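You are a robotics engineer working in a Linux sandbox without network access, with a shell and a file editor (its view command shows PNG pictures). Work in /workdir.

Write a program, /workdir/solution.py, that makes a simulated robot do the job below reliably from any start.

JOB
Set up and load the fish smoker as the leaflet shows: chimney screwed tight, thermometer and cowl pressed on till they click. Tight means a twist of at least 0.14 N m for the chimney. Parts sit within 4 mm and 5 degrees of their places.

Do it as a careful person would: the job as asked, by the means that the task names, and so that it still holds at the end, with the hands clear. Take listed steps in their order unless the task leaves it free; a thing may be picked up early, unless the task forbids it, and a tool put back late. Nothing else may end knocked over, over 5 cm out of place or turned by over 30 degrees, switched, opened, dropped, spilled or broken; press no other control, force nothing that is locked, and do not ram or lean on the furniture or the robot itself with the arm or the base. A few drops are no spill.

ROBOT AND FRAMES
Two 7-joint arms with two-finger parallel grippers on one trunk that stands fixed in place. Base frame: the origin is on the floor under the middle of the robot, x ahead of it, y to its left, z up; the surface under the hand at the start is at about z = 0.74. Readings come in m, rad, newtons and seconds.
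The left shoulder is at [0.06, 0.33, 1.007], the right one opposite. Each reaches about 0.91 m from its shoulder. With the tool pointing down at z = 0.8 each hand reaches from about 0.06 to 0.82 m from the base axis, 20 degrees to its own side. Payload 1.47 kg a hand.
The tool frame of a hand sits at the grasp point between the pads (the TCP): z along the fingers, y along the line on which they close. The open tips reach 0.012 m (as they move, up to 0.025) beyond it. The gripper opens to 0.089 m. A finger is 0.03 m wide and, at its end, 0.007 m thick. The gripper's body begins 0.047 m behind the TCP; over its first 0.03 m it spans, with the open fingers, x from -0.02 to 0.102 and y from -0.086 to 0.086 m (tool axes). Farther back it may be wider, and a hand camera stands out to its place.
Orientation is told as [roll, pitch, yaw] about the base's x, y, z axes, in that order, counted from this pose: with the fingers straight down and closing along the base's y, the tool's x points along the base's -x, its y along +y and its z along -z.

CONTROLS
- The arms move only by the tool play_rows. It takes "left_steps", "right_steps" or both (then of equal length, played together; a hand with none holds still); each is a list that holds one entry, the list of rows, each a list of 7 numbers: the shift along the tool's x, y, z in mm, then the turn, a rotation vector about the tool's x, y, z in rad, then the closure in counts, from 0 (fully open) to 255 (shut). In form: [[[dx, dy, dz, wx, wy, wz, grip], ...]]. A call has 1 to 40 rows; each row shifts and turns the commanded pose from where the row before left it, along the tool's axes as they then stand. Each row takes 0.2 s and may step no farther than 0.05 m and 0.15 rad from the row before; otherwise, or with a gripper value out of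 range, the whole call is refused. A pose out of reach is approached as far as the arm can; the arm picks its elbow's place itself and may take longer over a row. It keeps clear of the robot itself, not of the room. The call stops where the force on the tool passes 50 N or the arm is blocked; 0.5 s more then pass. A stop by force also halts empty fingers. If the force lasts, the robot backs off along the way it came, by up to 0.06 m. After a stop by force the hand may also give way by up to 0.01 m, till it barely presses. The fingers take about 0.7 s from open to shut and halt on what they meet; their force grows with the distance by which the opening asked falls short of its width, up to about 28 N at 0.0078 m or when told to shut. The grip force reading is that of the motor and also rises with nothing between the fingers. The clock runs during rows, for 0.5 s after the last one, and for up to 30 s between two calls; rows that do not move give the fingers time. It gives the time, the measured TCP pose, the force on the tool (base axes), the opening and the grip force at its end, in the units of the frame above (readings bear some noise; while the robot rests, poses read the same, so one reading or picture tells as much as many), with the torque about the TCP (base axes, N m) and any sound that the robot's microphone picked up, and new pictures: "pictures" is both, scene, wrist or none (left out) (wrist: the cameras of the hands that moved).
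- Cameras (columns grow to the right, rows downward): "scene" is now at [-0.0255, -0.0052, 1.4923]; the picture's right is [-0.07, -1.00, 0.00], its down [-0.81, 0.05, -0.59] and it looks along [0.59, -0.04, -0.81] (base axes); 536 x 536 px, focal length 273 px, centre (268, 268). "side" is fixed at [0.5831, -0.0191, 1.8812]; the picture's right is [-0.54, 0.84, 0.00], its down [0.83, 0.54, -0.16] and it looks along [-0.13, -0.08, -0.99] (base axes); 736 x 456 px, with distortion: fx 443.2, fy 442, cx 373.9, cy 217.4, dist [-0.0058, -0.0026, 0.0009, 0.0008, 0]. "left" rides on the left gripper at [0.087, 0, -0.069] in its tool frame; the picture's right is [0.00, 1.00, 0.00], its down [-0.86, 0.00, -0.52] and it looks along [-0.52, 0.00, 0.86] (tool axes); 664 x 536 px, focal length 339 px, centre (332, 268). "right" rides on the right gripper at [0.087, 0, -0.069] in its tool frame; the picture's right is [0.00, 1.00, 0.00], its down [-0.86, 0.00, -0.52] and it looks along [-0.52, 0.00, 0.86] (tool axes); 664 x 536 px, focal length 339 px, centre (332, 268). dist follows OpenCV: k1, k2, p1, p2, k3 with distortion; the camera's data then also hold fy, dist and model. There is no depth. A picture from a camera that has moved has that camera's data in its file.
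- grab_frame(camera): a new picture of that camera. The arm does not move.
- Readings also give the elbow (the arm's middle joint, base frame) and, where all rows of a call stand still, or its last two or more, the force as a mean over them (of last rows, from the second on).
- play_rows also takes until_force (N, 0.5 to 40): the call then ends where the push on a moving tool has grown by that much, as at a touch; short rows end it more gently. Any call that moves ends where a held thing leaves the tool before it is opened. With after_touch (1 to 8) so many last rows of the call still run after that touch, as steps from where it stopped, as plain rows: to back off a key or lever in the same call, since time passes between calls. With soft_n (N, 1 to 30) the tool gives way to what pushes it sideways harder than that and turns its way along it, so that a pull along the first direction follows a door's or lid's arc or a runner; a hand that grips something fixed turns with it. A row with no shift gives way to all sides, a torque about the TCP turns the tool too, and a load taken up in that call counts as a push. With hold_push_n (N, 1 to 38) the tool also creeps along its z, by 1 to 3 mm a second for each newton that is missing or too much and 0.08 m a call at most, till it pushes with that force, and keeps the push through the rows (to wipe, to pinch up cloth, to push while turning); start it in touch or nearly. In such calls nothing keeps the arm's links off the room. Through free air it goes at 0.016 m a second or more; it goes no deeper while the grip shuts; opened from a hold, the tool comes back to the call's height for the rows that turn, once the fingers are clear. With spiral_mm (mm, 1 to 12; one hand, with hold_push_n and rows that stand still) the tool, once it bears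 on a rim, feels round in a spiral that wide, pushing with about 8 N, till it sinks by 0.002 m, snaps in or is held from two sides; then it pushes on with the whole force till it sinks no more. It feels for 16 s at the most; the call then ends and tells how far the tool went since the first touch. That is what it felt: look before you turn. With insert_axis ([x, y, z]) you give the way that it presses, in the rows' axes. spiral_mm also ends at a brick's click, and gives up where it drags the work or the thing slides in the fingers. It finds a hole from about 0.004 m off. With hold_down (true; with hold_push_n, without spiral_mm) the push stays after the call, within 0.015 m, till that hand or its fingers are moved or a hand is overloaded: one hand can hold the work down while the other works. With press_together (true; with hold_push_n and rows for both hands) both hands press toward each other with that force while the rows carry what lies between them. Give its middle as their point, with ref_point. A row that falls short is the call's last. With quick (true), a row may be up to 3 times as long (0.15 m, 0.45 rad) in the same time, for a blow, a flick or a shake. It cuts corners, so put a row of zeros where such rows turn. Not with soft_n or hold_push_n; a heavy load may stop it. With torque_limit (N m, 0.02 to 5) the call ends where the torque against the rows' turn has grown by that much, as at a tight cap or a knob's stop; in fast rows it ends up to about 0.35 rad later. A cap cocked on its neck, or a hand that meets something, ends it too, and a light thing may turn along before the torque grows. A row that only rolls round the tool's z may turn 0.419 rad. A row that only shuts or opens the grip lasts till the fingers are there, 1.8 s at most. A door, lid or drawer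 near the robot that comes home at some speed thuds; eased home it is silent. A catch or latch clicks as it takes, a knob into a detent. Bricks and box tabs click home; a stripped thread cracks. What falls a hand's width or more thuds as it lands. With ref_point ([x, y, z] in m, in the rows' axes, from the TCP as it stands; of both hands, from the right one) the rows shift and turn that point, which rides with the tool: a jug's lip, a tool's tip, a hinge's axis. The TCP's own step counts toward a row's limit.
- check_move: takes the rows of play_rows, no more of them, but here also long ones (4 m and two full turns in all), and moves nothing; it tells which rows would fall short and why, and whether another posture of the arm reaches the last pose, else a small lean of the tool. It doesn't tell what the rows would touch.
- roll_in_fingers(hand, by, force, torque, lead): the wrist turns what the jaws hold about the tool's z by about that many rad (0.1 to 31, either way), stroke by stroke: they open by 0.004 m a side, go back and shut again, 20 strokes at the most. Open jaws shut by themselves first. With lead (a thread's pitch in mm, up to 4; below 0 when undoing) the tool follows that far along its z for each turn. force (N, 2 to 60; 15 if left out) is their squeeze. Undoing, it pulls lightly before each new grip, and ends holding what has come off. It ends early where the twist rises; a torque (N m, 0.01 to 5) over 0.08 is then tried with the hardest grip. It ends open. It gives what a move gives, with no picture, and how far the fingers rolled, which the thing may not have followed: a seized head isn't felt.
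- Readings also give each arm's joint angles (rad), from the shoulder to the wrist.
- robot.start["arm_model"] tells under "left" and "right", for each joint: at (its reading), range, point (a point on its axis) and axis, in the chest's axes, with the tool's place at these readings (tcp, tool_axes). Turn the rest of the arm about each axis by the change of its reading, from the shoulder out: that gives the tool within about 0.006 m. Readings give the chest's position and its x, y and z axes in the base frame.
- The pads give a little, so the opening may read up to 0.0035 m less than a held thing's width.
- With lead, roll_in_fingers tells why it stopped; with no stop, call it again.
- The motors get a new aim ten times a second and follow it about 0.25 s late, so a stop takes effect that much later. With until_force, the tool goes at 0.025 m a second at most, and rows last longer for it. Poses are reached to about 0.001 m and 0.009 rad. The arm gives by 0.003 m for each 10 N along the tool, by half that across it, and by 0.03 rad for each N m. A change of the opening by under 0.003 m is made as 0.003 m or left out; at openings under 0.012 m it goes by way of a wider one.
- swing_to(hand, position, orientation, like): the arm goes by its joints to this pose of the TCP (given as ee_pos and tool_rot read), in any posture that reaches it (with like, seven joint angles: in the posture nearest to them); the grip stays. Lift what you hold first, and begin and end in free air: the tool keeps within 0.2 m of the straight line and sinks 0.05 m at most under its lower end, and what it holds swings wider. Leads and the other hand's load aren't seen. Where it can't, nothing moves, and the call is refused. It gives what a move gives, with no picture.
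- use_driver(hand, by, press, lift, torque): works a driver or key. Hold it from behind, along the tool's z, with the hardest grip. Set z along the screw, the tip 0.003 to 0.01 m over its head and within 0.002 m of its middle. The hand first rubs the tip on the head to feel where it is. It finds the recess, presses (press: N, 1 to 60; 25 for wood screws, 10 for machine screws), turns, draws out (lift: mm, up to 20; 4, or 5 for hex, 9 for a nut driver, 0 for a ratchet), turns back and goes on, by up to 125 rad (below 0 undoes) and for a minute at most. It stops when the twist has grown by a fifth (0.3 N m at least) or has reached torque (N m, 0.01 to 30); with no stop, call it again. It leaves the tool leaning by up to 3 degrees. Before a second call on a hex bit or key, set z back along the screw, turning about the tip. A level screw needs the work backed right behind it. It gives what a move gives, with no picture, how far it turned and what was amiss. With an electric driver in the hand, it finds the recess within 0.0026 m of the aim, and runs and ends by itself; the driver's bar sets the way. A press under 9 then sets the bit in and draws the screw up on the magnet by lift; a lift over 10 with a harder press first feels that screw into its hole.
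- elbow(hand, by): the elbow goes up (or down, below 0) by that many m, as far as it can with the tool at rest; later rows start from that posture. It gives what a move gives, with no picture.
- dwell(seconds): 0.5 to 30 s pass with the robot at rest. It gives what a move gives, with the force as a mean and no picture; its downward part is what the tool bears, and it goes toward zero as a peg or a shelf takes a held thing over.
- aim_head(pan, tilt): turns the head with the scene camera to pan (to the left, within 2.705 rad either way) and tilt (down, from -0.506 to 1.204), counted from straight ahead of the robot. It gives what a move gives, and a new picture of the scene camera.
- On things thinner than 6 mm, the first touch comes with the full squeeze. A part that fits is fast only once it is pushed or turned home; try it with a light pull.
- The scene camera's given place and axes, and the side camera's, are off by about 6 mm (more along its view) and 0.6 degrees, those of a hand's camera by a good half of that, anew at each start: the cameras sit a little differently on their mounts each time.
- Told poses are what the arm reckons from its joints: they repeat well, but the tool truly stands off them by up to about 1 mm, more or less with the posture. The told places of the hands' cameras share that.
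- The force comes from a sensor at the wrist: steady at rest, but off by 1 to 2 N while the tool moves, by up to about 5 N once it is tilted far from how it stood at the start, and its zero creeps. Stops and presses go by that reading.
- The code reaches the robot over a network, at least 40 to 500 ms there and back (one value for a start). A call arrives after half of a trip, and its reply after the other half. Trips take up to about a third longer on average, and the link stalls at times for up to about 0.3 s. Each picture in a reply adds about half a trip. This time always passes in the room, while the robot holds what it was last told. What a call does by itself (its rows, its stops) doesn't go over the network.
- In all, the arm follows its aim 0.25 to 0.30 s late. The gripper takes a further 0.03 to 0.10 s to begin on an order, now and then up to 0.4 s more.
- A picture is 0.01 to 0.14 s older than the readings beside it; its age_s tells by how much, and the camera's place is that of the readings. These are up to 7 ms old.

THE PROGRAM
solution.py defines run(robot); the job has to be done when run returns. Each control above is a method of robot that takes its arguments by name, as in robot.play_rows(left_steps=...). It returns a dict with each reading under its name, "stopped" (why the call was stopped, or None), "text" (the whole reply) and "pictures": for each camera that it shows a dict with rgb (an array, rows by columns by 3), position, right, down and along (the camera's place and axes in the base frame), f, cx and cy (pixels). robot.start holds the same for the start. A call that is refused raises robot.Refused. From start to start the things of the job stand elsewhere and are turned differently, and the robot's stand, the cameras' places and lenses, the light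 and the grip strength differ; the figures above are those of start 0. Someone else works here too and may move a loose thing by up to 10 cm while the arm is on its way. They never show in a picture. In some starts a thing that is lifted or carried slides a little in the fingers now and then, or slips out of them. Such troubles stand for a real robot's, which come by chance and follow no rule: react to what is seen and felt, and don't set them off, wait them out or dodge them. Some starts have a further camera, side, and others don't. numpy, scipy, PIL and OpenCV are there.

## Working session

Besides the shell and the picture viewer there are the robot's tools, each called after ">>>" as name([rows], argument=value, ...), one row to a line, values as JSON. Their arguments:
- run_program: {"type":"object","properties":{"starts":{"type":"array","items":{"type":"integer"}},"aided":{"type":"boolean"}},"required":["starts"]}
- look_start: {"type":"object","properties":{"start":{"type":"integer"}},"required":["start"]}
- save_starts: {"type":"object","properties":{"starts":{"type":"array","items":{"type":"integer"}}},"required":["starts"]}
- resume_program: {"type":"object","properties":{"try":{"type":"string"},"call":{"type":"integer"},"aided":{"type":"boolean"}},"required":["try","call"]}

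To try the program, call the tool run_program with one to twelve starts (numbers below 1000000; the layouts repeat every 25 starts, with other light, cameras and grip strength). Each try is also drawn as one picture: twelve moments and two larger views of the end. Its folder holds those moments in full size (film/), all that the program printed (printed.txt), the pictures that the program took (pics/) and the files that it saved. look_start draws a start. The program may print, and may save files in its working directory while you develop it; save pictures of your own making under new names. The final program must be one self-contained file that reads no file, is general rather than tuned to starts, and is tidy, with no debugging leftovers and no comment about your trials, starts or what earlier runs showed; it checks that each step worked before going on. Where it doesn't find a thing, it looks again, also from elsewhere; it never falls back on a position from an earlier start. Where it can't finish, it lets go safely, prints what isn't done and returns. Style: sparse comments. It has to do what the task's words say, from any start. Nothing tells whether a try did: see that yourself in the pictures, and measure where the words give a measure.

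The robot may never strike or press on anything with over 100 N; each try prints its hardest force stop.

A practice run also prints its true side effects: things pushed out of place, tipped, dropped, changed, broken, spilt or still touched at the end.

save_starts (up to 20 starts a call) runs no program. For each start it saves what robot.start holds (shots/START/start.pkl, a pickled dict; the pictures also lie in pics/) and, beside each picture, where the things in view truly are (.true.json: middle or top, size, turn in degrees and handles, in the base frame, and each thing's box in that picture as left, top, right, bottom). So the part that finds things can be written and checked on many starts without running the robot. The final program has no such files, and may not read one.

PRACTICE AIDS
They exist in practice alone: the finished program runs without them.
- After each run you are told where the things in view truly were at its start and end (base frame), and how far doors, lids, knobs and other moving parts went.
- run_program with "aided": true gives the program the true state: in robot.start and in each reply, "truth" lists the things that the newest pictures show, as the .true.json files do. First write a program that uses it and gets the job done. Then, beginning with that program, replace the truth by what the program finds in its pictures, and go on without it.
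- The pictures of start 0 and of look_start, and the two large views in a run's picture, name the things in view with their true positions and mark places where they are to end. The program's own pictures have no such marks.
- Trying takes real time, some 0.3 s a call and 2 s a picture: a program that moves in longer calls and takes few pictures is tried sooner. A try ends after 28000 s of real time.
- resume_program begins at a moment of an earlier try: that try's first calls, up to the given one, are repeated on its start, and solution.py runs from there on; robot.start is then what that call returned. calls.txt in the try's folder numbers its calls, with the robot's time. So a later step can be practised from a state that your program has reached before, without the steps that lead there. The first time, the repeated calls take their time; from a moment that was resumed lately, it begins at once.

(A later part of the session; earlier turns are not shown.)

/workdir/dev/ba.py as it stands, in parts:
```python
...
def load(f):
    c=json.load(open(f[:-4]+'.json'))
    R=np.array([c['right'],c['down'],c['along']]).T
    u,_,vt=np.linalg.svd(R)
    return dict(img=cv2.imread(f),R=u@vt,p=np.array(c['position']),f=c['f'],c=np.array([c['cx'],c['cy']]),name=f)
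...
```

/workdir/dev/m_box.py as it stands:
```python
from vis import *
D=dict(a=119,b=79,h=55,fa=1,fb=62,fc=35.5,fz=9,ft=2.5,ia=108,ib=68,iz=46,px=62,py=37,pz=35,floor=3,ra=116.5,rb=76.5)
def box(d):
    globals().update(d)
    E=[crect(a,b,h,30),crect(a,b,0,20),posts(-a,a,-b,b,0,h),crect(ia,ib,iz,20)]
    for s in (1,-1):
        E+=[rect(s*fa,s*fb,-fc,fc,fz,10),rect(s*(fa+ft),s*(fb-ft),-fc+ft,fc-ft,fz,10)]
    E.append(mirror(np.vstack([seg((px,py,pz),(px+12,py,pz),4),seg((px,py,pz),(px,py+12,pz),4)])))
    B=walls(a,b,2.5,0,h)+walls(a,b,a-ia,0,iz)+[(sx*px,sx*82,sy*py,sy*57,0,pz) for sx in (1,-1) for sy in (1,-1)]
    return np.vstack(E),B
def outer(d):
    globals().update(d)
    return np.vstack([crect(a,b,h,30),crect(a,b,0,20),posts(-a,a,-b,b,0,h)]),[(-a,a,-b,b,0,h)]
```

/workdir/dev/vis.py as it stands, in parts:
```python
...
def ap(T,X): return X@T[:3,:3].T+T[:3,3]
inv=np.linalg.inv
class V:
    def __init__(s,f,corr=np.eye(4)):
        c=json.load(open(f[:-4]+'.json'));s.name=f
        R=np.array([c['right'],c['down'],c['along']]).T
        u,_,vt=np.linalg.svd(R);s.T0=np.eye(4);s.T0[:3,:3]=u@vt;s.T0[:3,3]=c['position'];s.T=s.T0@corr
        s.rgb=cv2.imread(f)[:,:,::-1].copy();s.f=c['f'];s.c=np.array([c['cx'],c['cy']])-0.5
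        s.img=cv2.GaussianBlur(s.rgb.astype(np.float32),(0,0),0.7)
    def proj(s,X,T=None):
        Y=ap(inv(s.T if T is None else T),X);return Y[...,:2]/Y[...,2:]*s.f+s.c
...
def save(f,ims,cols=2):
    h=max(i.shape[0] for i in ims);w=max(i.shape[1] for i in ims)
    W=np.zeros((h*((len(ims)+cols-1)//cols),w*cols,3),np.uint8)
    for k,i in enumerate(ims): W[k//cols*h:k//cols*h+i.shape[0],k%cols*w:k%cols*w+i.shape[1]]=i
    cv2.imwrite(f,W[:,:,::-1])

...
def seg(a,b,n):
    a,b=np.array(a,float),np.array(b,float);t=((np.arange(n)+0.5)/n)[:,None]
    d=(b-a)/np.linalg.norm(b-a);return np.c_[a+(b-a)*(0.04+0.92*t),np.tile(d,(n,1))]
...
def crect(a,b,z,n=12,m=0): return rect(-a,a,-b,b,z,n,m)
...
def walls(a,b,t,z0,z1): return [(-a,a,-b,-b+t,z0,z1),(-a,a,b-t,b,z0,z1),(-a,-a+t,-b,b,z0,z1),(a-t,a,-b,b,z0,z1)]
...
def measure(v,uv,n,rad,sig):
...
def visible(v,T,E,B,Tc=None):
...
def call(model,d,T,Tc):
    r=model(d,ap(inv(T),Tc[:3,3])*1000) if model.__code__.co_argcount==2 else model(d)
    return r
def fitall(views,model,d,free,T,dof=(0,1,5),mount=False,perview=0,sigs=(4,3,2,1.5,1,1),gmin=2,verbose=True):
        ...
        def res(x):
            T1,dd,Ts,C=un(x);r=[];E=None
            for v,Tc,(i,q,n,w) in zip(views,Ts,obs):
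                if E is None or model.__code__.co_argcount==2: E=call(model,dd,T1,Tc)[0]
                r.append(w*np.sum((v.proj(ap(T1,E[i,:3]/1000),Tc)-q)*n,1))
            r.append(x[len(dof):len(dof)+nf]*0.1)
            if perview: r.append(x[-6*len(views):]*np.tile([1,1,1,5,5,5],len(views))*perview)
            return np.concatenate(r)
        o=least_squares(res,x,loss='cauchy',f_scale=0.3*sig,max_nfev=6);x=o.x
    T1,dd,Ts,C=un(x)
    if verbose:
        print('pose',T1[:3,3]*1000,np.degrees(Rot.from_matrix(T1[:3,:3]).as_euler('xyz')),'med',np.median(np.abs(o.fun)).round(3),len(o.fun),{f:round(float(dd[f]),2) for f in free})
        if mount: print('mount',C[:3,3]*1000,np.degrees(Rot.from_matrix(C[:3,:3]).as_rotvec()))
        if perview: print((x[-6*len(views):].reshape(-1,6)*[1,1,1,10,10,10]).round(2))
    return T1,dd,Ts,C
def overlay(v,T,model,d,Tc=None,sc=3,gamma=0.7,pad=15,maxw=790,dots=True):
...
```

```bash
cd /workdir; mkdir -p src; cat > src/00_head.py <<'E'
"""Sets up and loads the fish smoker. Lengths are in mm, poses are 4 x 4 matrices in the base frame."""
import itertools

import cv2
import numpy as np
from numpy.linalg import inv, norm
from scipy.spatial.transform import Rotation

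X, Y, Z = np.eye(3)
DOWN = np.diag([-1.0, 1.0, -1.0])
TABLE = 740.0
rad = np.radians


class Trouble(Exception):
    """A step did not work and may be tried again."""


# ---------------------------------------------------------------- poses

def pose(p=(0, 0, 0), turn=(0, 0, 0)):
    T = np.eye(4)
    T[:3, :3] = turn if np.ndim(turn) == 2 else Rotation.from_rotvec(turn).as_matrix()
    T[:3, 3] = p
    return T


def flat(x, y, z, yaw=0.0):
    return pose((x, y, z), Z * yaw)


def apply(T, points):
    return np.asarray(points, float) @ T[:3, :3].T + T[:3, 3]


def shifted(T, by):
    return pose(by) @ T


def rotvec(R):
    return Rotation.from_matrix(R[..., :3, :3]).as_rotvec()


def unit(v):
    return np.asarray(v, float) / (norm(v, axis=-1, keepdims=True) + 1e-12)


def angle(a, b):
    return float(np.arccos(np.clip(unit(a) @ unit(b), -1, 1)))


def wrap(a):
    return (a + np.pi) % (2 * np.pi) - np.pi


def yaw_of(T):
    return float(np.arctan2(T[1, 0], T[0, 0]))


def frame(p, z, y):
    """Pose at p with the given z axis and a y axis as near to y as can be."""
    z = unit(z)
    x = unit(np.cross(y, z))
    return pose(p, np.array([x, np.cross(z, x), z]).T)


def along(p, z):
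    return frame(p, z, Y if abs(unit(z)[1]) < 0.9 else X)


def tool(p, yaw, lean=0.0):
    """Tool pose with the camera on the side that yaw points to; lean > 0 points the fingers that way."""
    return flat(*p, yaw + np.pi) @ pose(turn=Y * lean) @ pose(turn=DOWN)


def tip_reach(opening):
    """How far the finger tips stand beyond the TCP; they swing on 55 mm links."""
    return np.sqrt(55.0 ** 2 - (opening / 2 - 9.0) ** 2) - 30.0

E
cat > src/10_arm.py <<'E'

# ---------------------------------------------------------------- arms

class Chain:
    """Kinematics of one arm, for many poses at a time."""
    HOME = np.array([0, -0.2, 0, 2.0, 0, 1.3, 0])

    def __init__(self, model, chest):
        self.at = np.array(model["at"])
        self.limits = np.array(model["range"])
        self.axes = unit(np.array(model["axis"]) @ chest[:3, :3].T)
        self.points = apply(chest, np.array(model["point"]) * 1000)
        self.tcp = chest @ frame(np.array(model["tcp"]) * 1000, model["tool_axes"][2], model["tool_axes"][1])
        self.shoulder = self.points[0]

    def forward(self, q):
        R, t = np.tile(np.eye(3), (len(q), 1, 1)), np.zeros((len(q), 3))
        axes, points = [], []
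        for a, p, d in zip(self.axes, self.points, (q - self.at).T):
            axes.append(R @ a)
            points.append(R @ p + t)
            K = np.cross(np.eye(3), a)
            R = R @ (np.eye(3) + np.sin(d)[:, None, None] * K + (1 - np.cos(d))[:, None, None] * (K @ K))
            t = points[-1] - R @ p
        return R @ self.tcp[:3, :3], R @ self.tcp[:3, 3] + t, np.stack(axes, 1), np.stack(points, 1)

    def solve(self, poses):
        """Joint angles with the elbow up, and a cost that is infinite out of reach."""
        poses = np.array(poses).reshape(-1, 4, 4)
        q = np.tile(self.HOME, (len(poses), 1))
        out = poses[:, :3, 3] - 250 * poses[:, :3, 2] - self.shoulder
        q[:, 0] = np.arctan2(out[:, 1], out[:, 0]) * self.axes[0, 2]
        R = self.forward(q)[0]
        twist = Rotation.from_matrix(R.transpose(0, 2, 1) @ poses[:, :3, :3]).as_quat()
        q[:, 6] = wrap(2 * np.arctan2(twist[:, 2], twist[:, 3])) * np.sign(self.axes[6] @ self.tcp[:3, 2])
        free = [0, 1, 3, 4, 5, 6]
        for _ in range(30):
            R, p, axes, points = self.forward(q)
            miss = np.c_[(poses[:, :3, 3] - p) / 300, rotvec(poses[:, :3, :3] @ R.transpose(0, 2, 1))]
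            J = np.concatenate([np.cross(axes, p[:, None] - points) / 300, axes], 2)[:, free]
            step = np.linalg.solve(J @ J.transpose(0, 2, 1) + 1e-3 * np.eye(6), J @ miss[..., None])[..., 0]
            q[:, free] += step * np.minimum(1, 0.4 / (norm(step, axis=1, keepdims=True) + 1e-9))
            q[:, 3] = np.maximum(q[:, 3], 0.5)
        q[:, 6] = wrap(q[:, 6])
        room = np.minimum(q - self.limits[:, 0], self.limits[:, 1] - q).min(1)
        cost = (3 * np.maximum(1.15 - q[:, 3], 0) + 3 * np.maximum(0.8 - room, 0)
                + 3 * np.maximum(0.55 - q[:, 5], 0) + 0.5 * np.maximum(np.abs(q[:, 4]) - 0.9, 0))
        bad = (norm(miss, axis=1) > 0.003) | (q[:, 3] < 0.68) | (room < 0.25) | (q[:, 5] < 0.2)
        return q, np.where(bad, np.inf, cost)


class Hand:
    def __init__(self, rig, name, model, chest):
        self.rig, self.robot, self.name = rig, rig.robot, name
        self.chain = Chain(model, chest)
        self.side = 1 if name == "left" else -1
        self.grip = 0

    def read(self, what):
        return np.array(self.rig.state[f"{self.name}_{what}"])

    @property
    def pose(self):
        return pose(self.read("ee_pos") * 1000, Rotation.from_euler("xyz", self.read("tool_rot")).as_matrix() @ DOWN)

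    @property
    def opening(self):
        return float(self.read("opening")) * 1000

    def rows(self, goals, step=40.0, spin=0.14):
        rows, T = [], self.pose
        for goal in goals:
            way, turn = goal[:3, 3] - T[:3, 3], rotvec(inv(T) @ goal)
            n = int(max(1, np.ceil(norm(way) / step), np.ceil(norm(turn) / spin)))
            for i in range(n):
                R = (T @ pose(turn=turn * i / n))[:3, :3]
                rows.append([*map(float, R.T @ way / n), *map(float, turn / n), self.grip])
            T = goal
        return rows

    def still(self, n):
        return [[0, 0, 0, 0, 0, 0, self.grip] for _ in range(n)]

    def play(self, rows, **how):
        for i in range(0, len(rows), 40):
            state = self.rig.note(self.robot.play_rows(**{self.name + "_steps": [rows[i:i + 40]]}, **how))
            if state["stopped"]:
                return state["stopped"]

    def swing(self, T):
        q, cost = self.chain.solve(T)
        self.rig.note(self.robot.swing_to(
            hand=self.name, position=(T[:3, 3] / 1000).tolist(), like=q[0].tolist(),
            orientation=Rotation.from_matrix(T[:3, :3] @ DOWN).as_euler("xyz").tolist()))

E
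cat > dev/survey.py <<'E'
import pickle
class Rig:
    def __init__(s,robot):
        s.robot=robot;s.state=robot.start
        chest=pose(np.array(s.state['chest position'])*1000,np.array(s.state['chest axes']).T)
        s.left,s.right=[Hand(s,n,s.state['arm_model'][n],chest) for n in ('left','right')]
        s.log=[]
    def note(s,r):
        s.state=r;return r
    def shot(s,h,tag,T=None):
        h.play((h.rows([T]) if T is not None else [])+h.still(4),pictures='none')
        r=s.robot.grab_frame(camera=h.name)
        s.log.append((tag,h.name,h.pose,h.opening,r['pictures'][h.name],s.left.pose,s.right.pose))
    def look(s,h,tag,c,d,yaw,tilt,up=60):
        T=tool((0,0,0),rad(yaw),0.543-rad(tilt))
        T[:3,3]=np.array(c)-T[:3,:3]@(np.array([-0.517,0,0.856])*d+[87,0,-69])
        q,cost=h.chain.solve(T)
        if not np.isfinite(cost[0]): print('skip',tag,yaw,tilt);return
        if np.abs(q[0]-h.read('joint angles')).max()>0.9:
            h.play(h.rows([shifted(h.pose,Z*max(0,980-h.pose[2,3]))]))
            U=shifted(T,Z*max(0,980-T[2,3]))
            try: h.swing(U)
            except s.robot.Refused as e: print('refused',tag,yaw,tilt,e);return
        s.shot(h,tag,T)
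        print(tag,yaw,tilt,np.round(q[0],2),h.read('joint angles'),s.state['stopped'])
    def park(s,h):
        h.play(h.rows([shifted(h.pose,Z*max(0,1030-h.pose[2,3]))]))
        h.swing(tool((330,h.side*450,1080),0))
E
cat src/00_head.py src/10_arm.py dev/survey.py > solution.py; cat >> solution.py <<'E'
def run(robot):
    g=Rig(robot);L,R=g.left,g.right
    g.park(L);g.park(R)
    for y,t in [(0,0),(0,25),(60,30),(110,35),(170,35),(-110,35),(-60,30),(-100,5),(120,5)]: g.look(R,'box',(500,-91,760),240,y,t)
    for y,t in [(0,0),(0,35),(70,40),(130,40),(-130,40),(-70,40)]: g.look(R,'lid',(365,-401,760),230,y,t)
    for y,t in [(0,5),(0,35),(70,40),(130,40),(-130,40),(-70,40)]: g.look(R,'chamber',(536,-416,860),270,y,t)
    for y,t in [(0,5),(0,50),(90,50),(-90,50)]: g.look(R,'cowl',(303,-162,766),160,y,t)
    g.park(R)
    for y,t in [(0,0),(60,30),(-60,30),(-120,30),(-30,25),(20,25)]: g.look(L,'boxL',(500,-91,760),260,y,t)
    for y,t in [(0,0),(0,40),(50,40),(95,45),(-50,40),(-90,45),(-130,40),(130,45)]: g.look(L,'rods',(537,210,850),220,y,t)
    for y,t in [(0,0),(0,40),(70,40),(-70,40),(-130,40),(130,40)]: g.look(L,'plate',(360,180,760),220,y,t)
    for y,t in [(0,5),(0,45),(-60,45),(-120,45),(60,45)]: g.look(L,'fit',(340,20,764),190,y,t)
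    g.park(L)
    pickle.dump(g.log,open('survey23.pkl','wb'))
E
```

```text
(no output)
```

>>> run_program(starts=[23])

```text
start 23: the program ran to its end; ended at 294 s after 162 calls; force stops 0; side effects: none; picture: runs/009_start23/film.png
truly, at the start (base frame, m): fire box middle [0.5, -0.091, 0.767], turned -95.0 degrees; drip plate middle [0.349, 0.225, 0.765], turned 21.0 degrees; smoke chamber middle [0.536, -0.416, 0.811], turned -95.0 degrees; wood chip pan middle [0.336, 0.116, 0.755], turned -86.0 degrees; wood chip pan middle [0.418, 0.121, 0.755], turned -86.0 degrees; sprat rod middle [0.53, 0.312, 0.81], turned -86.0 degrees; salmon rod middle [0.541, 0.148, 0.814], turned -86.0 degrees; sprat rod middle [0.533, 0.271, 0.81], turned -86.0 degrees; sprat rod middle [0.536, 0.23, 0.81], turned -86.0 degrees; salmon rod middle [0.544, 0.107, 0.814], turned -86.0 degrees; sprat rod middle [0.538, 0.189, 0.81], turned -86.0 degrees; smoker lid middle [0.365, -0.401, 0.764], turned -95.0 degrees; thermometer middle [0.395, 0.04, 0.762], turned -45.0 degrees; chimney middle [0.286, 0.006, 0.764], turned 78.0 degrees; chimney cowl middle [0.303, -0.162, 0.766], turned -100.0 degrees; rod stand middle [0.452, 0.204, 0.792], turned -86.0 degrees
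truly, at the end (base frame, m): fire box middle [0.5, -0.091, 0.767], turned -95.0 degrees; drip plate middle [0.349, 0.225, 0.765], turned 21.0 degrees; smoke chamber middle [0.536, -0.416, 0.811], turned -95.0 degrees; wood chip pan middle [0.336, 0.116, 0.755], turned -86.0 degrees; wood chip pan middle [0.418, 0.121, 0.755], turned -86.0 degrees; sprat rod middle [0.53, 0.312, 0.81], turned -86.0 degrees; salmon rod middle [0.541, 0.148, 0.814], turned -86.0 degrees; sprat rod middle [0.533, 0.271, 0.81], turned -86.0 degrees; sprat rod middle [0.536, 0.23, 0.81], turned -86.0 degrees; salmon rod middle [0.544, 0.107, 0.814], turned -86.0 degrees; sprat rod middle [0.538, 0.189, 0.81], turned -86.0 degrees; smoker lid middle [0.365, -0.401, 0.764], turned -95.0 degrees; thermometer middle [0.395, 0.04, 0.762], turned -45.0 degrees; chimney middle [0.286, 0.006, 0.764], turned 78.0 degrees; chimney cowl middle [0.303, -0.162, 0.766], turned -100.0 degrees; smoker tray middle [0.45, -0.408, 0.746], turned -95.0 degrees
1.75] [ 0.7    0.483 -0.002  1.543 -0.023  1.115  1.754] None
boxL -60 30 [ 0.78  0.67  0.    1.25  0.01  1.2  -0.27] [ 0.759  0.667  0.03   1.255 -0.012  1.199 -0.257] None
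boxL -120 30 [ 0.83  0.55  0.    1.43  0.02  1.15 -1.28] [ 0.791  0.552  0.047  1.44  -0.005  1.141 -1.262] None
boxL -30 25 [ 0.76  0.54  0.    1.48 -0.03  1.02  0.25] [ 0.773  0.536 -0.016  1.478 -0.021  1.025  0.251] None
boxL 20 25 [ 0.75  0.52  0.    1.48 -0.11  1.09  1.15] [ 0.89   0.529 -0.182  1.485 -0.002  1.082  1.079] None
rods 0 0 [ 0.29 -0.33  0.    2.59 -0.39  0.39  0.61] [ 0.271 -0.333  0.017  2.59  -0.389  0.386  0.613] None
rods 0 40 [0.21 0.35 0.   1.58 0.03 1.37 0.2 ] [ 0.251  0.349 -0.047  1.574  0.049  1.372  0.192] None
rods 50 40 [0.11 0.21 0.   1.78 0.14 1.24 0.94] [ 0.253  0.211 -0.154  1.778  0.166  1.243  0.909] None
rods 95 45 [0.04 0.01 0.   2.07 0.28 1.05 1.56] [ 0.241  0.009 -0.206  2.077  0.286  1.04   1.552] None
rods -50 40 [ 0.33  0.31  0.    1.64 -0.08  1.33 -0.52] [ 0.291  0.305  0.047  1.641 -0.096  1.328 -0.506] None
rods -90 45 [ 0.45  0.21  0.    1.8  -0.23  1.25 -1.04] [ 0.321  0.218  0.138  1.789 -0.26   1.26  -1.016] None
rods -130 40 [ 0.39 -0.02  0.    2.08 -0.17  1.03 -1.79] [ 0.243 -0.016  0.148  2.084 -0.166  1.03  -1.796] None
rods 130 45 [ 0.11 -0.18  0.    2.31  0.22  0.84  2.24] [ 0.096 -0.178  0.01   2.309  0.227  0.848  2.243] None
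skip plate 0 0
plate 0 40 [ 0.38 -0.07  0.    2.39  0.07  0.97  0.34] [ 0.358 -0.073  0.023  2.386  0.072  0.976  0.339] None
plate 70 40 [ 0.25 -0.31  0.    2.65  0.21  0.83  1.33] [ 0.213 -0.312  0.033  2.646  0.222  0.838  1.321] None
plate -70 40 [ 0.59 -0.11  0.    2.43 -0.11  0.95 -0.56] [ 0.585 -0.108  0.01   2.429 -0.11   0.951 -0.55 ] None
plate -130 40 [ 0.68 -0.35  0.    2.68 -0.21  0.81 -1.44] [ 0.698 -0.342 -0.017  2.679 -0.227  0.815 -1.429] None
plate 130 40 [ 0.36 -0.59  0.    2.9   0.12  0.71  2.55] [ 0.34  -0.595  0.026  2.897  0.138  0.709  2.531] None
fit 0 5 [ 1.01 -0.15  0.    2.64 -0.81  0.54  1.69] [ 0.895 -0.15   0.112  2.642 -0.782  0.531  1.669] None
fit 0 45 [0.71 0.19 0.   2.13 0.19 1.01 0.6 ] [ 0.745  0.194 -0.037  2.131  0.192  1.016  0.593] None
fit -60 45 [ 0.87  0.26  0.    2.03 -0.05  1.09 -0.15] [ 0.775  0.26   0.099  2.03  -0.072  1.094 -0.133] None
fit -120 45 [ 1.    0.11  0.    2.25 -0.27  0.91 -0.91] [ 0.784  0.117  0.223  2.248 -0.309  0.918 -0.887] None
fit 60 45 [ 0.67 -0.04  0.    2.46  0.37  0.72  1.43] [ 0.611 -0.033  0.054  2.459  0.372  0.717  1.429] None
```

```bash
cd /workdir; ls $(ls -d runs/* | tail -1); grep -E "skip|refused" $(ls -d runs/* | tail -1)/printed.txt
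```

```text
calls.txt
film
film.png
pics
printed.txt
solution.py
survey23.pkl
skip lid 0 0
skip lid 130 40
skip cowl 0 5
skip cowl -90 50
skip plate 0 0
```

```bash
cd /workdir; python3 - <<'E'
s=open('dev/vis.py').read()
s=s.replace("""        c=json.load(open(f[:-4]+'.json'));s.name=f
""","""        c=f if isinstance(f,dict) else json.load(open(f[:-4]+'.json'))
""").replace("s.rgb=cv2.imread(f)[:,:,::-1].copy()","s.rgb=c['rgb'] if isinstance(f,dict) else cv2.imread(f)[:,:,::-1].copy()")
open('dev/vis.py','w').write(s)
E
python3 - <<'E'
import sys; sys.path.insert(0,'dev')
from m_box import *
log=pickle.load(open('runs/009_start23/survey23.pkl','rb'))
for tag,nm in (('box','r'),('boxL','l')):
    C=np.eye(4)
    vs=[V(l[4],C) for l in log if l[0]==tag]
    T=pose([0.5,-0.091,0.74],[0,0,np.radians(-95)])
    T,d,Ts,C2=fitall(vs,outer,D,[],T,mount=True,sigs=(10,10,8,8,6,6,4,4,3,2,2),gmin=6)
    for v,t in zip(vs,Ts): v.T=t
    C=C@C2
    T,d,Ts,C2=fitall(vs,outer,D,[],T,dof=range(6),mount=True,sigs=(4,3,2,2,1.5),gmin=6)
    for v,t in zip(vs,Ts): v.T=t
    C=C@C2
    print(C[:3,3]*1000,np.degrees(Rot.from_matrix(C[:3,:3]).as_rotvec()))
    np.save(f'dev/C23{nm}.npy',C)
    T,d,Ts,C2=fitall(vs,outer,d,['a','b','h'],T,dof=range(6),perview=1,sigs=(1.5,1,1))
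    if nm=='r': save('pics/a.png',[overlay(vs[i],T,box,d,Ts[i]) for i in (0,1,2,3)])
E
```

```text
pose [500.622 -90.621 740.   ] [  0.      0.    -93.601] med 0.427 930 {}
mount [-0.974  1.026 -3.24 ] [ 0.062  0.02  -0.968]
pose [500.926 -90.561 740.808] [  0.142   0.236 -94.472] med 0.327 906 {}
mount [ 0.767  1.368 -0.944] [ 0.213 -0.198  0.873]
[-0.185  2.381 -4.183] [ 0.274 -0.18  -0.095]
pose [500.722 -90.641 742.364] [  0.141   0.165 -94.426] med 0.104 1073 {'a': 119.22, 'b': 78.83, 'h': 53.28}
[[ -0.05   0.39  -0.03  -0.93   0.06   0.15]
 [ -0.11   0.3    0.17   0.17   0.03  -0.38]
 [ -1.31   0.01  -0.02  -0.81   3.56   0.08]
 [  0.67  -3.33   1.4  -12.77   0.09  -1.74]
 [ -0.08   1.52   0.73   4.4    0.33   0.09]
 [ -0.07  -0.95   0.05  -1.35   0.04  -0.13]
 [ -0.64  -0.17  -0.01   0.15   3.81   0.27]
 [ -0.11  -0.96  -0.31  -2.89   1.22   0.39]
 [ -1.76  -0.44  -0.46  -0.31   4.15   0.51]]
pose [501.858 -92.372 740.   ] [  0.      0.    -94.392] med 0.245 712 {}
mount [ 2.147  0.625 -6.211] [ 0.051  0.198 -0.095]
pose [501.646 -92.307 742.633] [ -0.172   0.075 -95.506] med 0.202 696 {}
mount [ 2.148  1.272 -2.222] [-0.016 -0.456  1.013]
[ 4.29   1.895 -8.439] [ 0.036 -0.258  0.917]
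pose [501.54  -92.318 744.288] [  0.208   0.064 -95.514] med 0.094 781 {'a': 119.09, 'b': 79.47, 'h': 53.11}
[[-0.   -0.01 -0.33 -0.03  0.12  0.21]
 [ 0.17 -0.08  0.17  0.07 -1.04 -0.16]
 [-0.05 -0.22  0.2   0.08  0.26 -0.02]
 [ 0.16 -1.44  0.75 -5.23 -2.58 -0.3 ]
 [-0.01 -0.02 -0.35 -0.36 -0.14 -0.19]
 [-0.39  0.25 -0.73  0.13  1.47  1.27]]
```

View /workdir/pics/a.png

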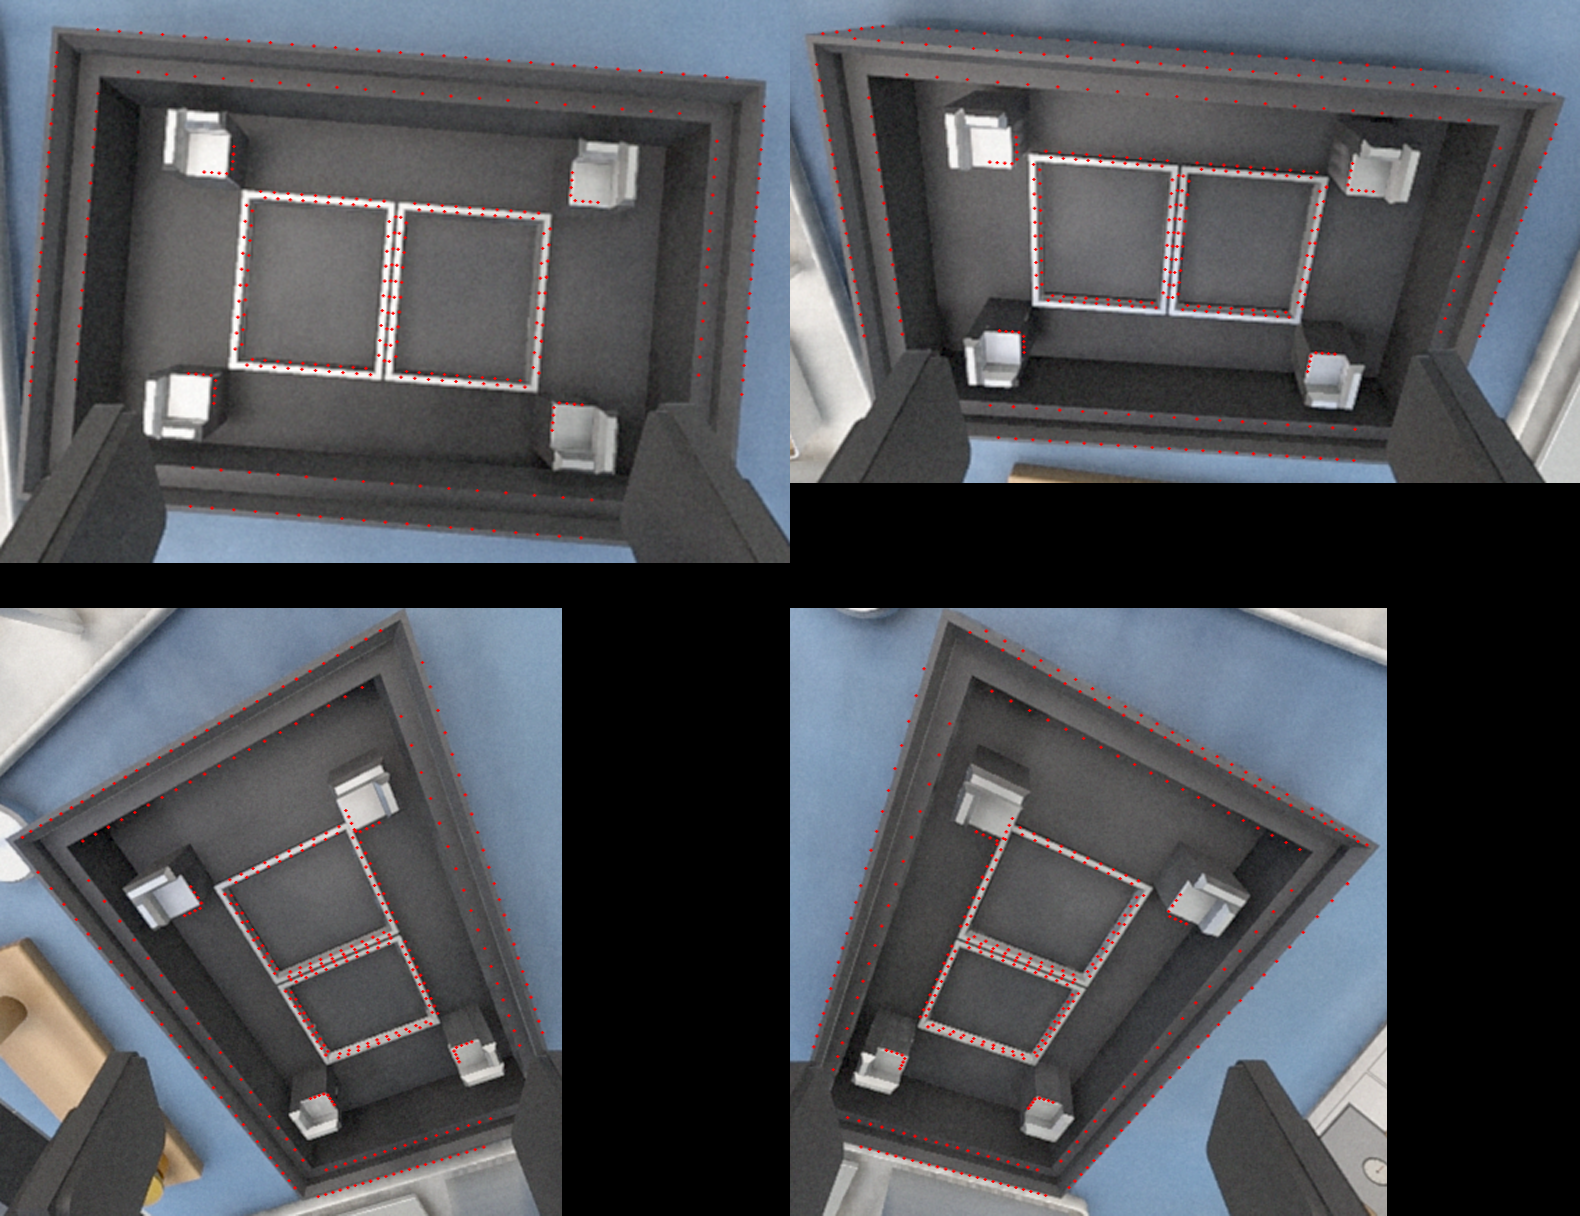

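```bash
cd /workdir; python3 - <<'E'
s=open('dev/vis.py').read()
s=s.replace("o=least_squares(res,x,loss='cauchy',f_scale=0.3*sig,max_nfev=6);x=o.x","""r=res(x);J=np.array([(res(x+e*1e-3)-r)*1e3 for e in np.eye(len(x))]).T;dx=np.zeros(len(x));no=sum(len(b[0]) for b in obs)
        for it in range(8):
            W=1/(1+((r+J@dx)/(0.5*sig))**2);W[no:]=1
            dx=-np.linalg.solve(J.T@(J*W[:,None])+1e-6*np.eye(len(x)),J.T@(W*r))
        x=x+dx;fun=res(x)""").replace("o.fun","fun")
open('dev/vis.py','w').write(s)
E
cat >> dev/m_box.py <<'E'
def rim(d):
    globals().update(d)
    return np.vstack([crect(a,b,h,30),crect(fb,fc,fz,20)]),walls(a,b,2.5,0,h)+walls(a,b,a-ia,0,iz)+[(sx*px,sx*82,sy*py,sy*57,0,pz) for sx in (1,-1) for sy in (1,-1)]
E
python3 - <<'E'
import sys; sys.path.insert(0,'dev')
from m_box import *
log=pickle.load(open('runs/009_start23/survey23.pkl','rb'))
D.update(fb=62.5,fc=36)
for tag,nm in (('box','r'),):
    C=np.eye(4)
    vs=[V(l[4],C) for l in log if l[0]==tag]
    T=pose([0.5,-0.091,0.74],[0,0,np.radians(-95)])
    T,d,Ts,C2=fitall(vs,outer,D,[],T,mount=True,sigs=(10,10,8,8,6,6,4,4,3,2,2),gmin=6)
    for v,t in zip(vs,Ts): v.T=t
    C=C@C2
    ims=[overlay(vs[i],T,outer,d,Ts[i],maxw=530) for i in range(9)]
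    save('pics/a.png',ims,3)
E
```

```text
pose [500.027 -90.515 740.   ] [  0.      0.    -93.997] med 0.581 946 {}
mount [-1.646  0.082 -3.031] [-0.112  0.129 -0.472]
```

View /workdir/pics/a.png

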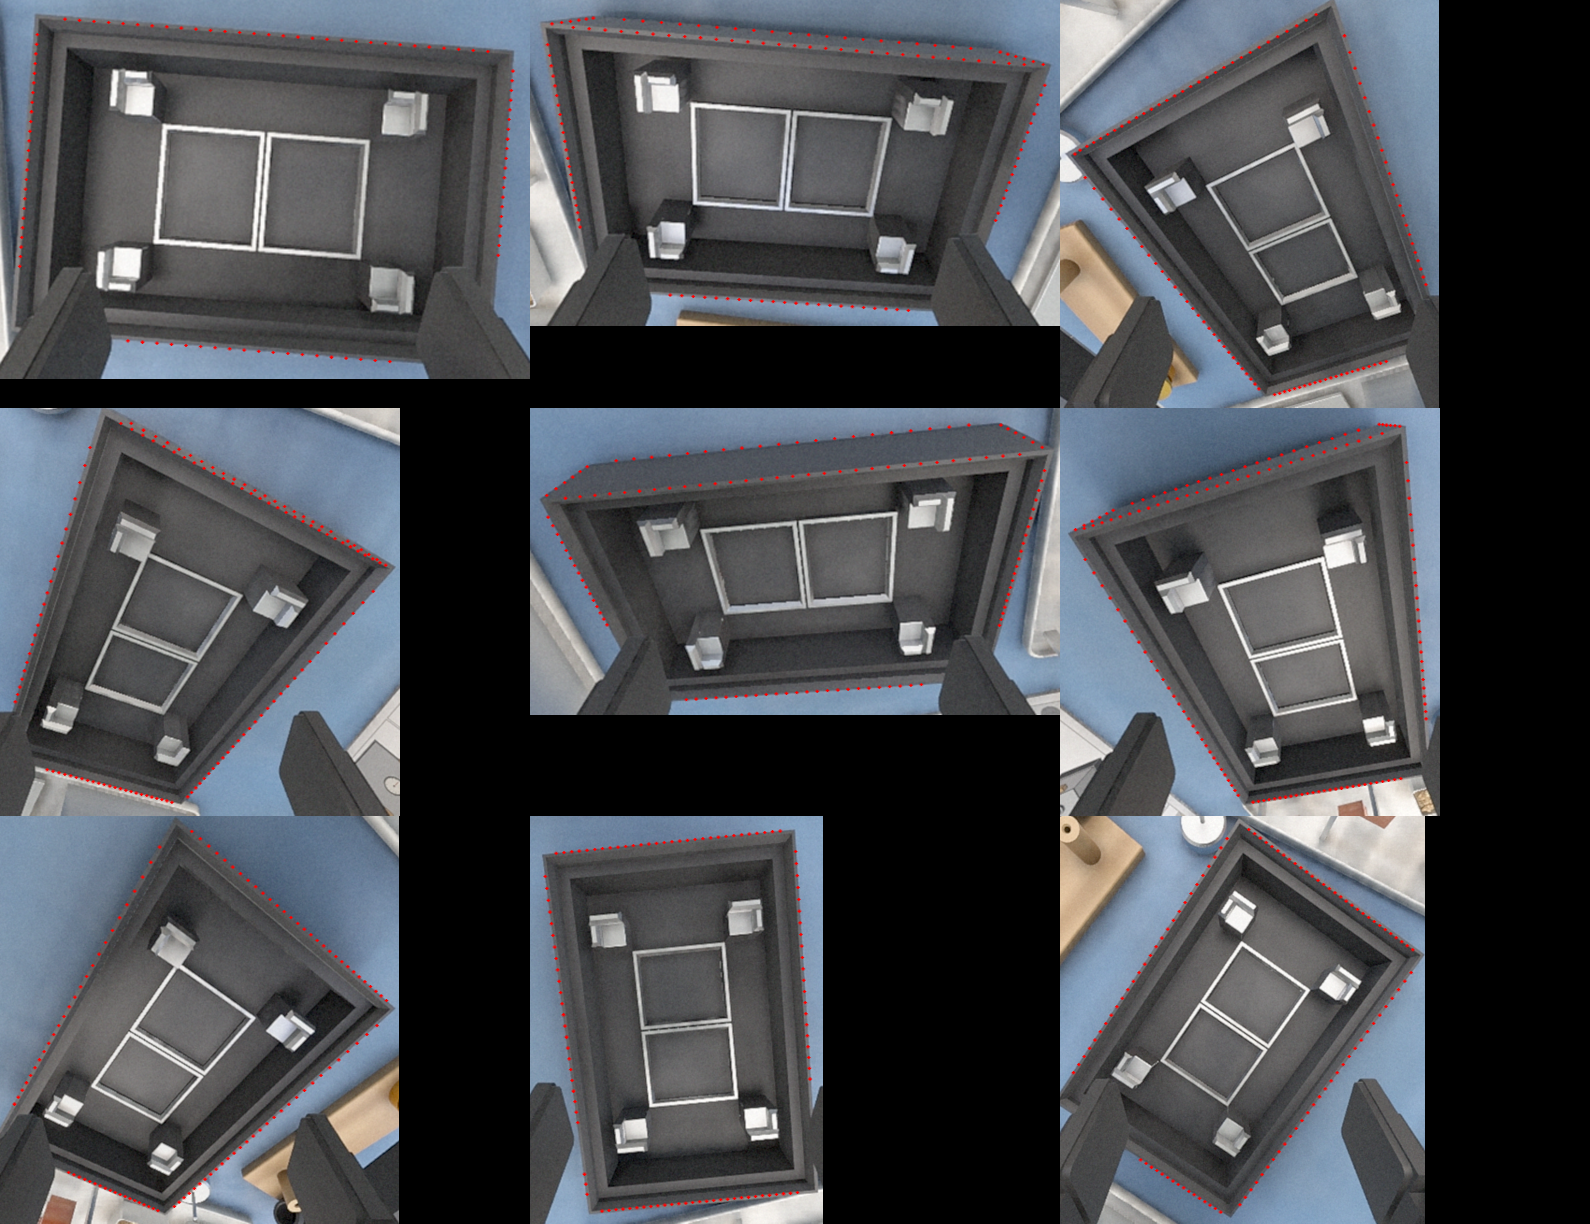

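```bash
cd /workdir; python3 - <<'E'
import sys; sys.path.insert(0,'dev')
from m_box import *
log=pickle.load(open('runs/009_start23/survey23.pkl','rb'))
C=pose([-0.001,0.001,-0.003],np.radians([0,0,-0.4]))
vs=[V(l[4],C) for l in log if l[0]=='box']
T=pose([0.5003,-0.0906,0.74],[0,0,np.radians(-94.5)])
for k,v in enumerate(vs):
    E,B=outer(D);ok,uv,n=visible(v,T,E,B)
    off,g=measure(v,uv,n,7,5)
    c=v.proj(ap(T,np.array([0,0,0.03])));sg=np.sign(np.sum((uv-c)*n,1));off*=sg
    s=''
    for e in range(4):
        i=np.arange(30*e,30*e+30);i=i[ok[i]&(g[i]>8)]
        s+=' top%d '%e+(np.array2string(off[i[np.linspace(0,len(i)-1,4).astype(int)]],precision=1) if len(i)>8 else '-')
    for e in range(4):
        i=120+np.arange(20*e,20*e+20);i=i[ok[i]&(g[i]>8)]
        if len(i)>8: s+=' bot%d '%e+np.array2string(off[i[np.linspace(0,len(i)-1,3).astype(int)]],precision=1)
    print(k,s)
l=log[0];print(l[4].keys())
for l in log[:9]:
    v=V(l[4]);Tt=l[2].copy();Tt[:3,3]/=1000;M=inv(Tt)@v.T0
    print(M[:3,3]*1000,np.degrees(Rot.from_matrix(M[:3,:3]).as_euler('zxy')),l[4]['age_s'])
E
```

```text
0  top0 [1.8 0.9 0.4 0. ] top1 [0.2 1.  1.8 2.5] top2 [-0.6 -0.2  0.2  0.6] top3 [ 0.  -0.3 -0.5 -1.1]
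1  top0 [ 0.  -1.1  0.3 -0.3] top1 [-0.7 -4.2 -3.2 -1.8] top2 [-0.5 -0.2  0.2  0.6] top3 [-0.2 -0.3 -0.6 -1. ]
2  top0 [-0.8  1.4  0.6 -0.2] top1 [-5.4  0.4  0.9  1.3] top2 [-1.6 -0.9 -0.3  0.3] top3 [ 0.2  0.2 -0.3 -0.3]
3  top0 [-3.4  1.2  0.4 -0.2] top1 [ 0.   0.5  1.  -0.6] top2 [-2.6 -1.7 -0.9 -0.3] top3 [ 0.5  0.2 -0.1 -0.4] bot2 [ 2.2 -5.6 -4.5]
4  top0 [-1.8  1.7 -6.3 -6.8] top1 [-0.2  0.5  0.9  1.4] top2 [-1.3 -0.9 -0.1  3. ] top3 [ 0.2  0.1 -0.2 -0.3] bot0 [ 0.1 -1.  -2.1]
5  top0 [-1.  -1.5  1.9  1.3] top1 [-0.4  0.1  0.7  1.7] top2 [0.6 1.3 1.6 1.9] top3 - bot3 [-0.9 -1.2 -2. ]
6  top0 [ 1.8 -0.3  0.8 -0.1] top1 [-0.8 -4.2 -3.9 -3.6] top2 [0.8 0.1 1.3 2.4] top3 -
7  top0 [2.1 1.5 0.9 0.1] top1 [-0.7 -0.   0.6  1.2] top2 [-1.1 -0.2  0.2  0.8] top3 [-0.1 -0.3 -0.7 -1.4]
8  top0 [-1.4  1.4  0.6 -0.2] top1 [-0.8  0.2  1.1  1.8] top2 [-1.4 -0.9 -0.   0.6] top3 [-0.5 -0.8 -1.  -1.4]
dict_keys(['position', 'right', 'down', 'along', 'f', 'cx', 'cy', 'age_s', 'rgb'])
[ 86.632  -0.008 -69.423] [ 90.074   0.099 -31.14 ] 0.096
[ 86.963  -0.41  -69.573] [ 89.973   0.046 -31.125] 0.086
[ 87.123  -0.534 -69.485] [ 90.026   0.044 -31.098] 0.067
[ 86.867  -0.023 -69.546] [ 90.027   0.011 -31.055] 0.078
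[ 86.834   0.398 -69.277] [ 90.091  -0.041 -31.13 ] 0.085
[ 86.562   0.367 -69.46 ] [ 90.013   0.014 -31.219] 0.078
[ 86.228  -0.06  -69.259] [ 90.021   0.091 -31.244] 0.089
[ 86.422   0.215 -69.497] [ 90.016   0.041 -31.185] 0.084
[ 86.954   0.037 -69.237] [ 90.059  -0.042 -31.078] 0.071
```

```bash
cd /workdir; python3 - <<'E'
import sys; sys.path.insert(0,'dev')
from m_box import *
log=pickle.load(open('runs/009_start23/survey23.pkl','rb'))
def sil(d,eye):
    globals().update(d)
    E=[]
    for ax,sg,L,M in ((1,-1,b,a),(1,1,b,a),(0,-1,a,b),(0,1,a,b)):
        z=0 if sg*eye[ax]>L else h
        p=np.zeros((2,3));p[:,ax]=sg*L;p[:,1-ax]=(-M,M);p[:,2]=z
        E.append(seg(p[0],p[1],30))
    return np.vstack(E),[]
C=pose([-0.001,0.001,-0.003],np.radians([0,0,-0.4]))
vs=[V(l[4],C) for l in log if l[0]=='box']
T=pose([0.5003,-0.0906,0.74],[0,0,np.radians(-95)])
T,d,Ts,C2=fitall(vs,sil,D,[],T,mount=True,sigs=(4,4,3,2,2),gmin=8)
T,d,Ts,C2=fitall(vs,sil,D,['a','b','h'],T,dof=range(6),mount=True,sigs=(4,4,3,2,2),gmin=8)
for k,v in enumerate(vs):
    E,B=call(sil,d,T,Ts[k]);ok,uv,n=visible(v,T,E,B,Ts[k])
    off,g=measure(v,uv,n,7,5)
    c=v.proj(ap(T,np.array([0,0,0.03])));sg=np.sign(np.sum((uv-c)*n,1));off*=sg
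    s=''
    for e in range(4):
        i=np.arange(30*e,30*e+30);i=i[ok[i]&(g[i]>8)]
        s+=' z%d '%E[30*e,2]+(np.array2string(off[i[np.linspace(0,len(i)-1,4).astype(int)]],precision=1) if len(i)>8 else '-')
    print(k,s)
E
```

```text
pose [500.376 -90.427 740.   ] [  0.      0.    -94.527] med 0.51 820 {}
mount [-2.469 -0.266 -0.009] [0.019 0.479 0.408]
pose [500.249 -90.498 743.242] [  0.084   0.119 -94.712] med 0.158 798 {'a': 129.61, 'b': 86.75, 'h': 55.61}
mount [ -0.381   0.952 -22.746] [0.149 0.011 0.623]
0  z55 [ 0.1 -0.1 -0.2  0.1] z55 [0.3 0.5 0.5 0.5] z55 [ 0. -0.  0.  0.] z55 [0.1 0.1 0.3 0.1]
1  z55 [-0.2 -2.2 -0.1 -0. ] z0 [-0.3 -0.5 -0.3  0.3] z55 [-0.2 -0.1 -0.1  0. ] z55 [0.1 0.3 0.2 0.2]
2  z55 [-3.   0.1 -0.3 -0.4] z55 [-5.4 -0.5 -0.1 -0.2] z55 [0.1 0.3 0.3 0.3] z55 [-0.1  0.1  0.   0.4]
3  z55 [-0.1 -0.1 -0.1 -0.4] z55 [ 0.  -0.3 -0.1 -1.9] z0 [-5.2 -4.9 -4.6 -4.2] z55 [-0.2 -0.2 -0.2 -0.2]
4  z0 [ 0.2 -0.  -0.1 -0. ] z55 [-0.2 -0.  -0.1 -0.2] z55 [-0.1 -0.1  0.   2.8] z55 [ 0.3  0.2  0.1 -0. ]
5  z55 [-2.9  0.3  0.5  0.4] z55 [-0.5 -0.3  0.   0.4] z55 [0.9 1.  0.7 0.6] z0 [ 0.1 -0.   0.2  0. ]
6  z55 [-0.5 -0.   0.1  0.6] z55 [-0.1 -3.9 -4.2 -5. ] z55 [ 0.6 -0.3  1.1  1.3] z55 -
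7  z55 [-0.1  0.   0.   0.1] z55 [-0.1 -0.1 -0.1 -0. ] z55 [-0.2 -0.1 -0.1 -0.2] z55 [-0.3 -0.1 -0.1 -0.3]
8  z55 [-3.7 -0.  -0.1 -0.1] z55 [-0.2 -0.   0.  -0.1] z55 [-0.5 -0.6 -0.4 -0.4] z55 [ 0.1 -0.1 -0.1 -0.3]
```

```bash
cd /workdir; python3 - <<'E'
import sys; sys.path.insert(0,'dev')
from m_box import *
log=pickle.load(open('runs/009_start23/survey23.pkl','rb'))
def sil(d,eye):
    globals().update(d)
    E=[]
    for ax,sg,L,M in ((1,-1,b,a),(1,1,b,a),(0,-1,a,b),(0,1,a,b)):
        p=np.zeros((2,3));p[:,ax]=sg*L;p[:,1-ax]=(-M,M);p[:,2]=h
        if sg*eye[ax]>L-3: p[:,2]=-5000
        E.append(seg(p[0],p[1],30))
    return np.vstack(E),[]
for tag,nm in (('box','r'),('boxL','l')):
  C=pose([-0.001,0.001,-0.003],np.radians([0,0,-0.4]))*0+np.eye(4)
  vs=[V(l[4],C) for l in log if l[0]==tag]
  T=pose([0.5003,-0.0906,0.74],[0,0,np.radians(-95)])
  T,d,Ts,C2=fitall(vs,sil,D,[],T,mount=True,sigs=(8,8,6,6,4,4,3,2,2),gmin=8)
  T,d,Ts,C2=fitall(vs,sil,D,['b'],T,dof=range(6),mount=True,sigs=(8,8,6,6,4,4,3,2,2),gmin=8)
  np.save(f'dev/C23{nm}.npy',C2)
  for v,t in zip(vs,Ts): v.T=t
  T,d,Ts,C2=fitall(vs,sil,d,['b'],T,dof=range(6),perview=2,sigs=(2,2,1),gmin=8)
  if nm=='r':
    ims=[]
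    for k in (4,5): ims.append(overlay(vs[k],T,outer,d,Ts[k],gamma=0.5))
    for k in (4,5): ims.append(overlay(vs[k],T,outer,d,Ts[k],gamma=0.5,dots=False))
    save('pics/a.png',ims)
E
```

```text
pose [500.444 -90.505 740.   ] [  0.      0.    -95.814] med 0.701 778 {}
mount [-3.407  4.129 -3.055] [0.727 0.415 1.24 ]
pose [500.2   -90.456 740.685] [  0.102   0.111 -94.601] med 0.166 735 {'b': 79.66}
mount [-1.563  1.794 -3.974] [0.152 0.079 0.117]
pose [500.234 -90.399 740.742] [  0.075   0.128 -94.57 ] med 0.083 787 {'b': 79.66}
[[-0.05  0.06  0.12 -0.07 -0.09  0.  ]
 [-0.15  0.15  0.15 -0.24 -0.23 -0.09]
 [ 0.15  0.03 -0.1  -0.08 -0.06  0.1 ]
 [-0.03 -0.02 -0.12 -0.15  0.06 -0.15]
 [ 0.12  0.12 -0.02 -0.2   0.1  -0.02]
 [-0.25 -0.42 -0.09  0.41 -0.49  0.2 ]
 [ 0.15 -0.17  0.25  0.12  0.25 -0.1 ]
 [-0.05  0.02 -0.15 -0.18 -0.09 -0.18]
 [ 0.14 -0.17 -0.24  0.06  0.11  0.03]]
pose [501.606 -92.525 740.   ] [  0.      0.    -93.606] med 0.256 517 {}
mount [ 2.595 -0.564 -6.533] [-0.15   0.157 -0.788]
pose [501.153 -92.368 745.571] [  0.948  -0.189 -96.758] med 0.244 532 {'b': 79.02}
mount [  5.863   2.851 -11.622] [-0.024 -0.609  2.139]
pose [501.006 -92.525 745.502] [  0.909  -0.193 -96.758] med 0.14 562 {'b': 78.94}
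[[ 0.21  0.29 -0.29 -0.14  0.35 -0.59]
 [ 0.1  -0.15 -0.37 -0.04 -0.2   0.49]
 [-0.18  0.    0.52 -0.4   0.38  0.25]
 [-0.06 -0.42  0.46 -0.    0.1   0.01]
 [-0.05  0.03 -0.19  0.2  -0.28  0.04]
 [ 0.19  0.22 -0.28 -0.06  0.49  0.16]]
```

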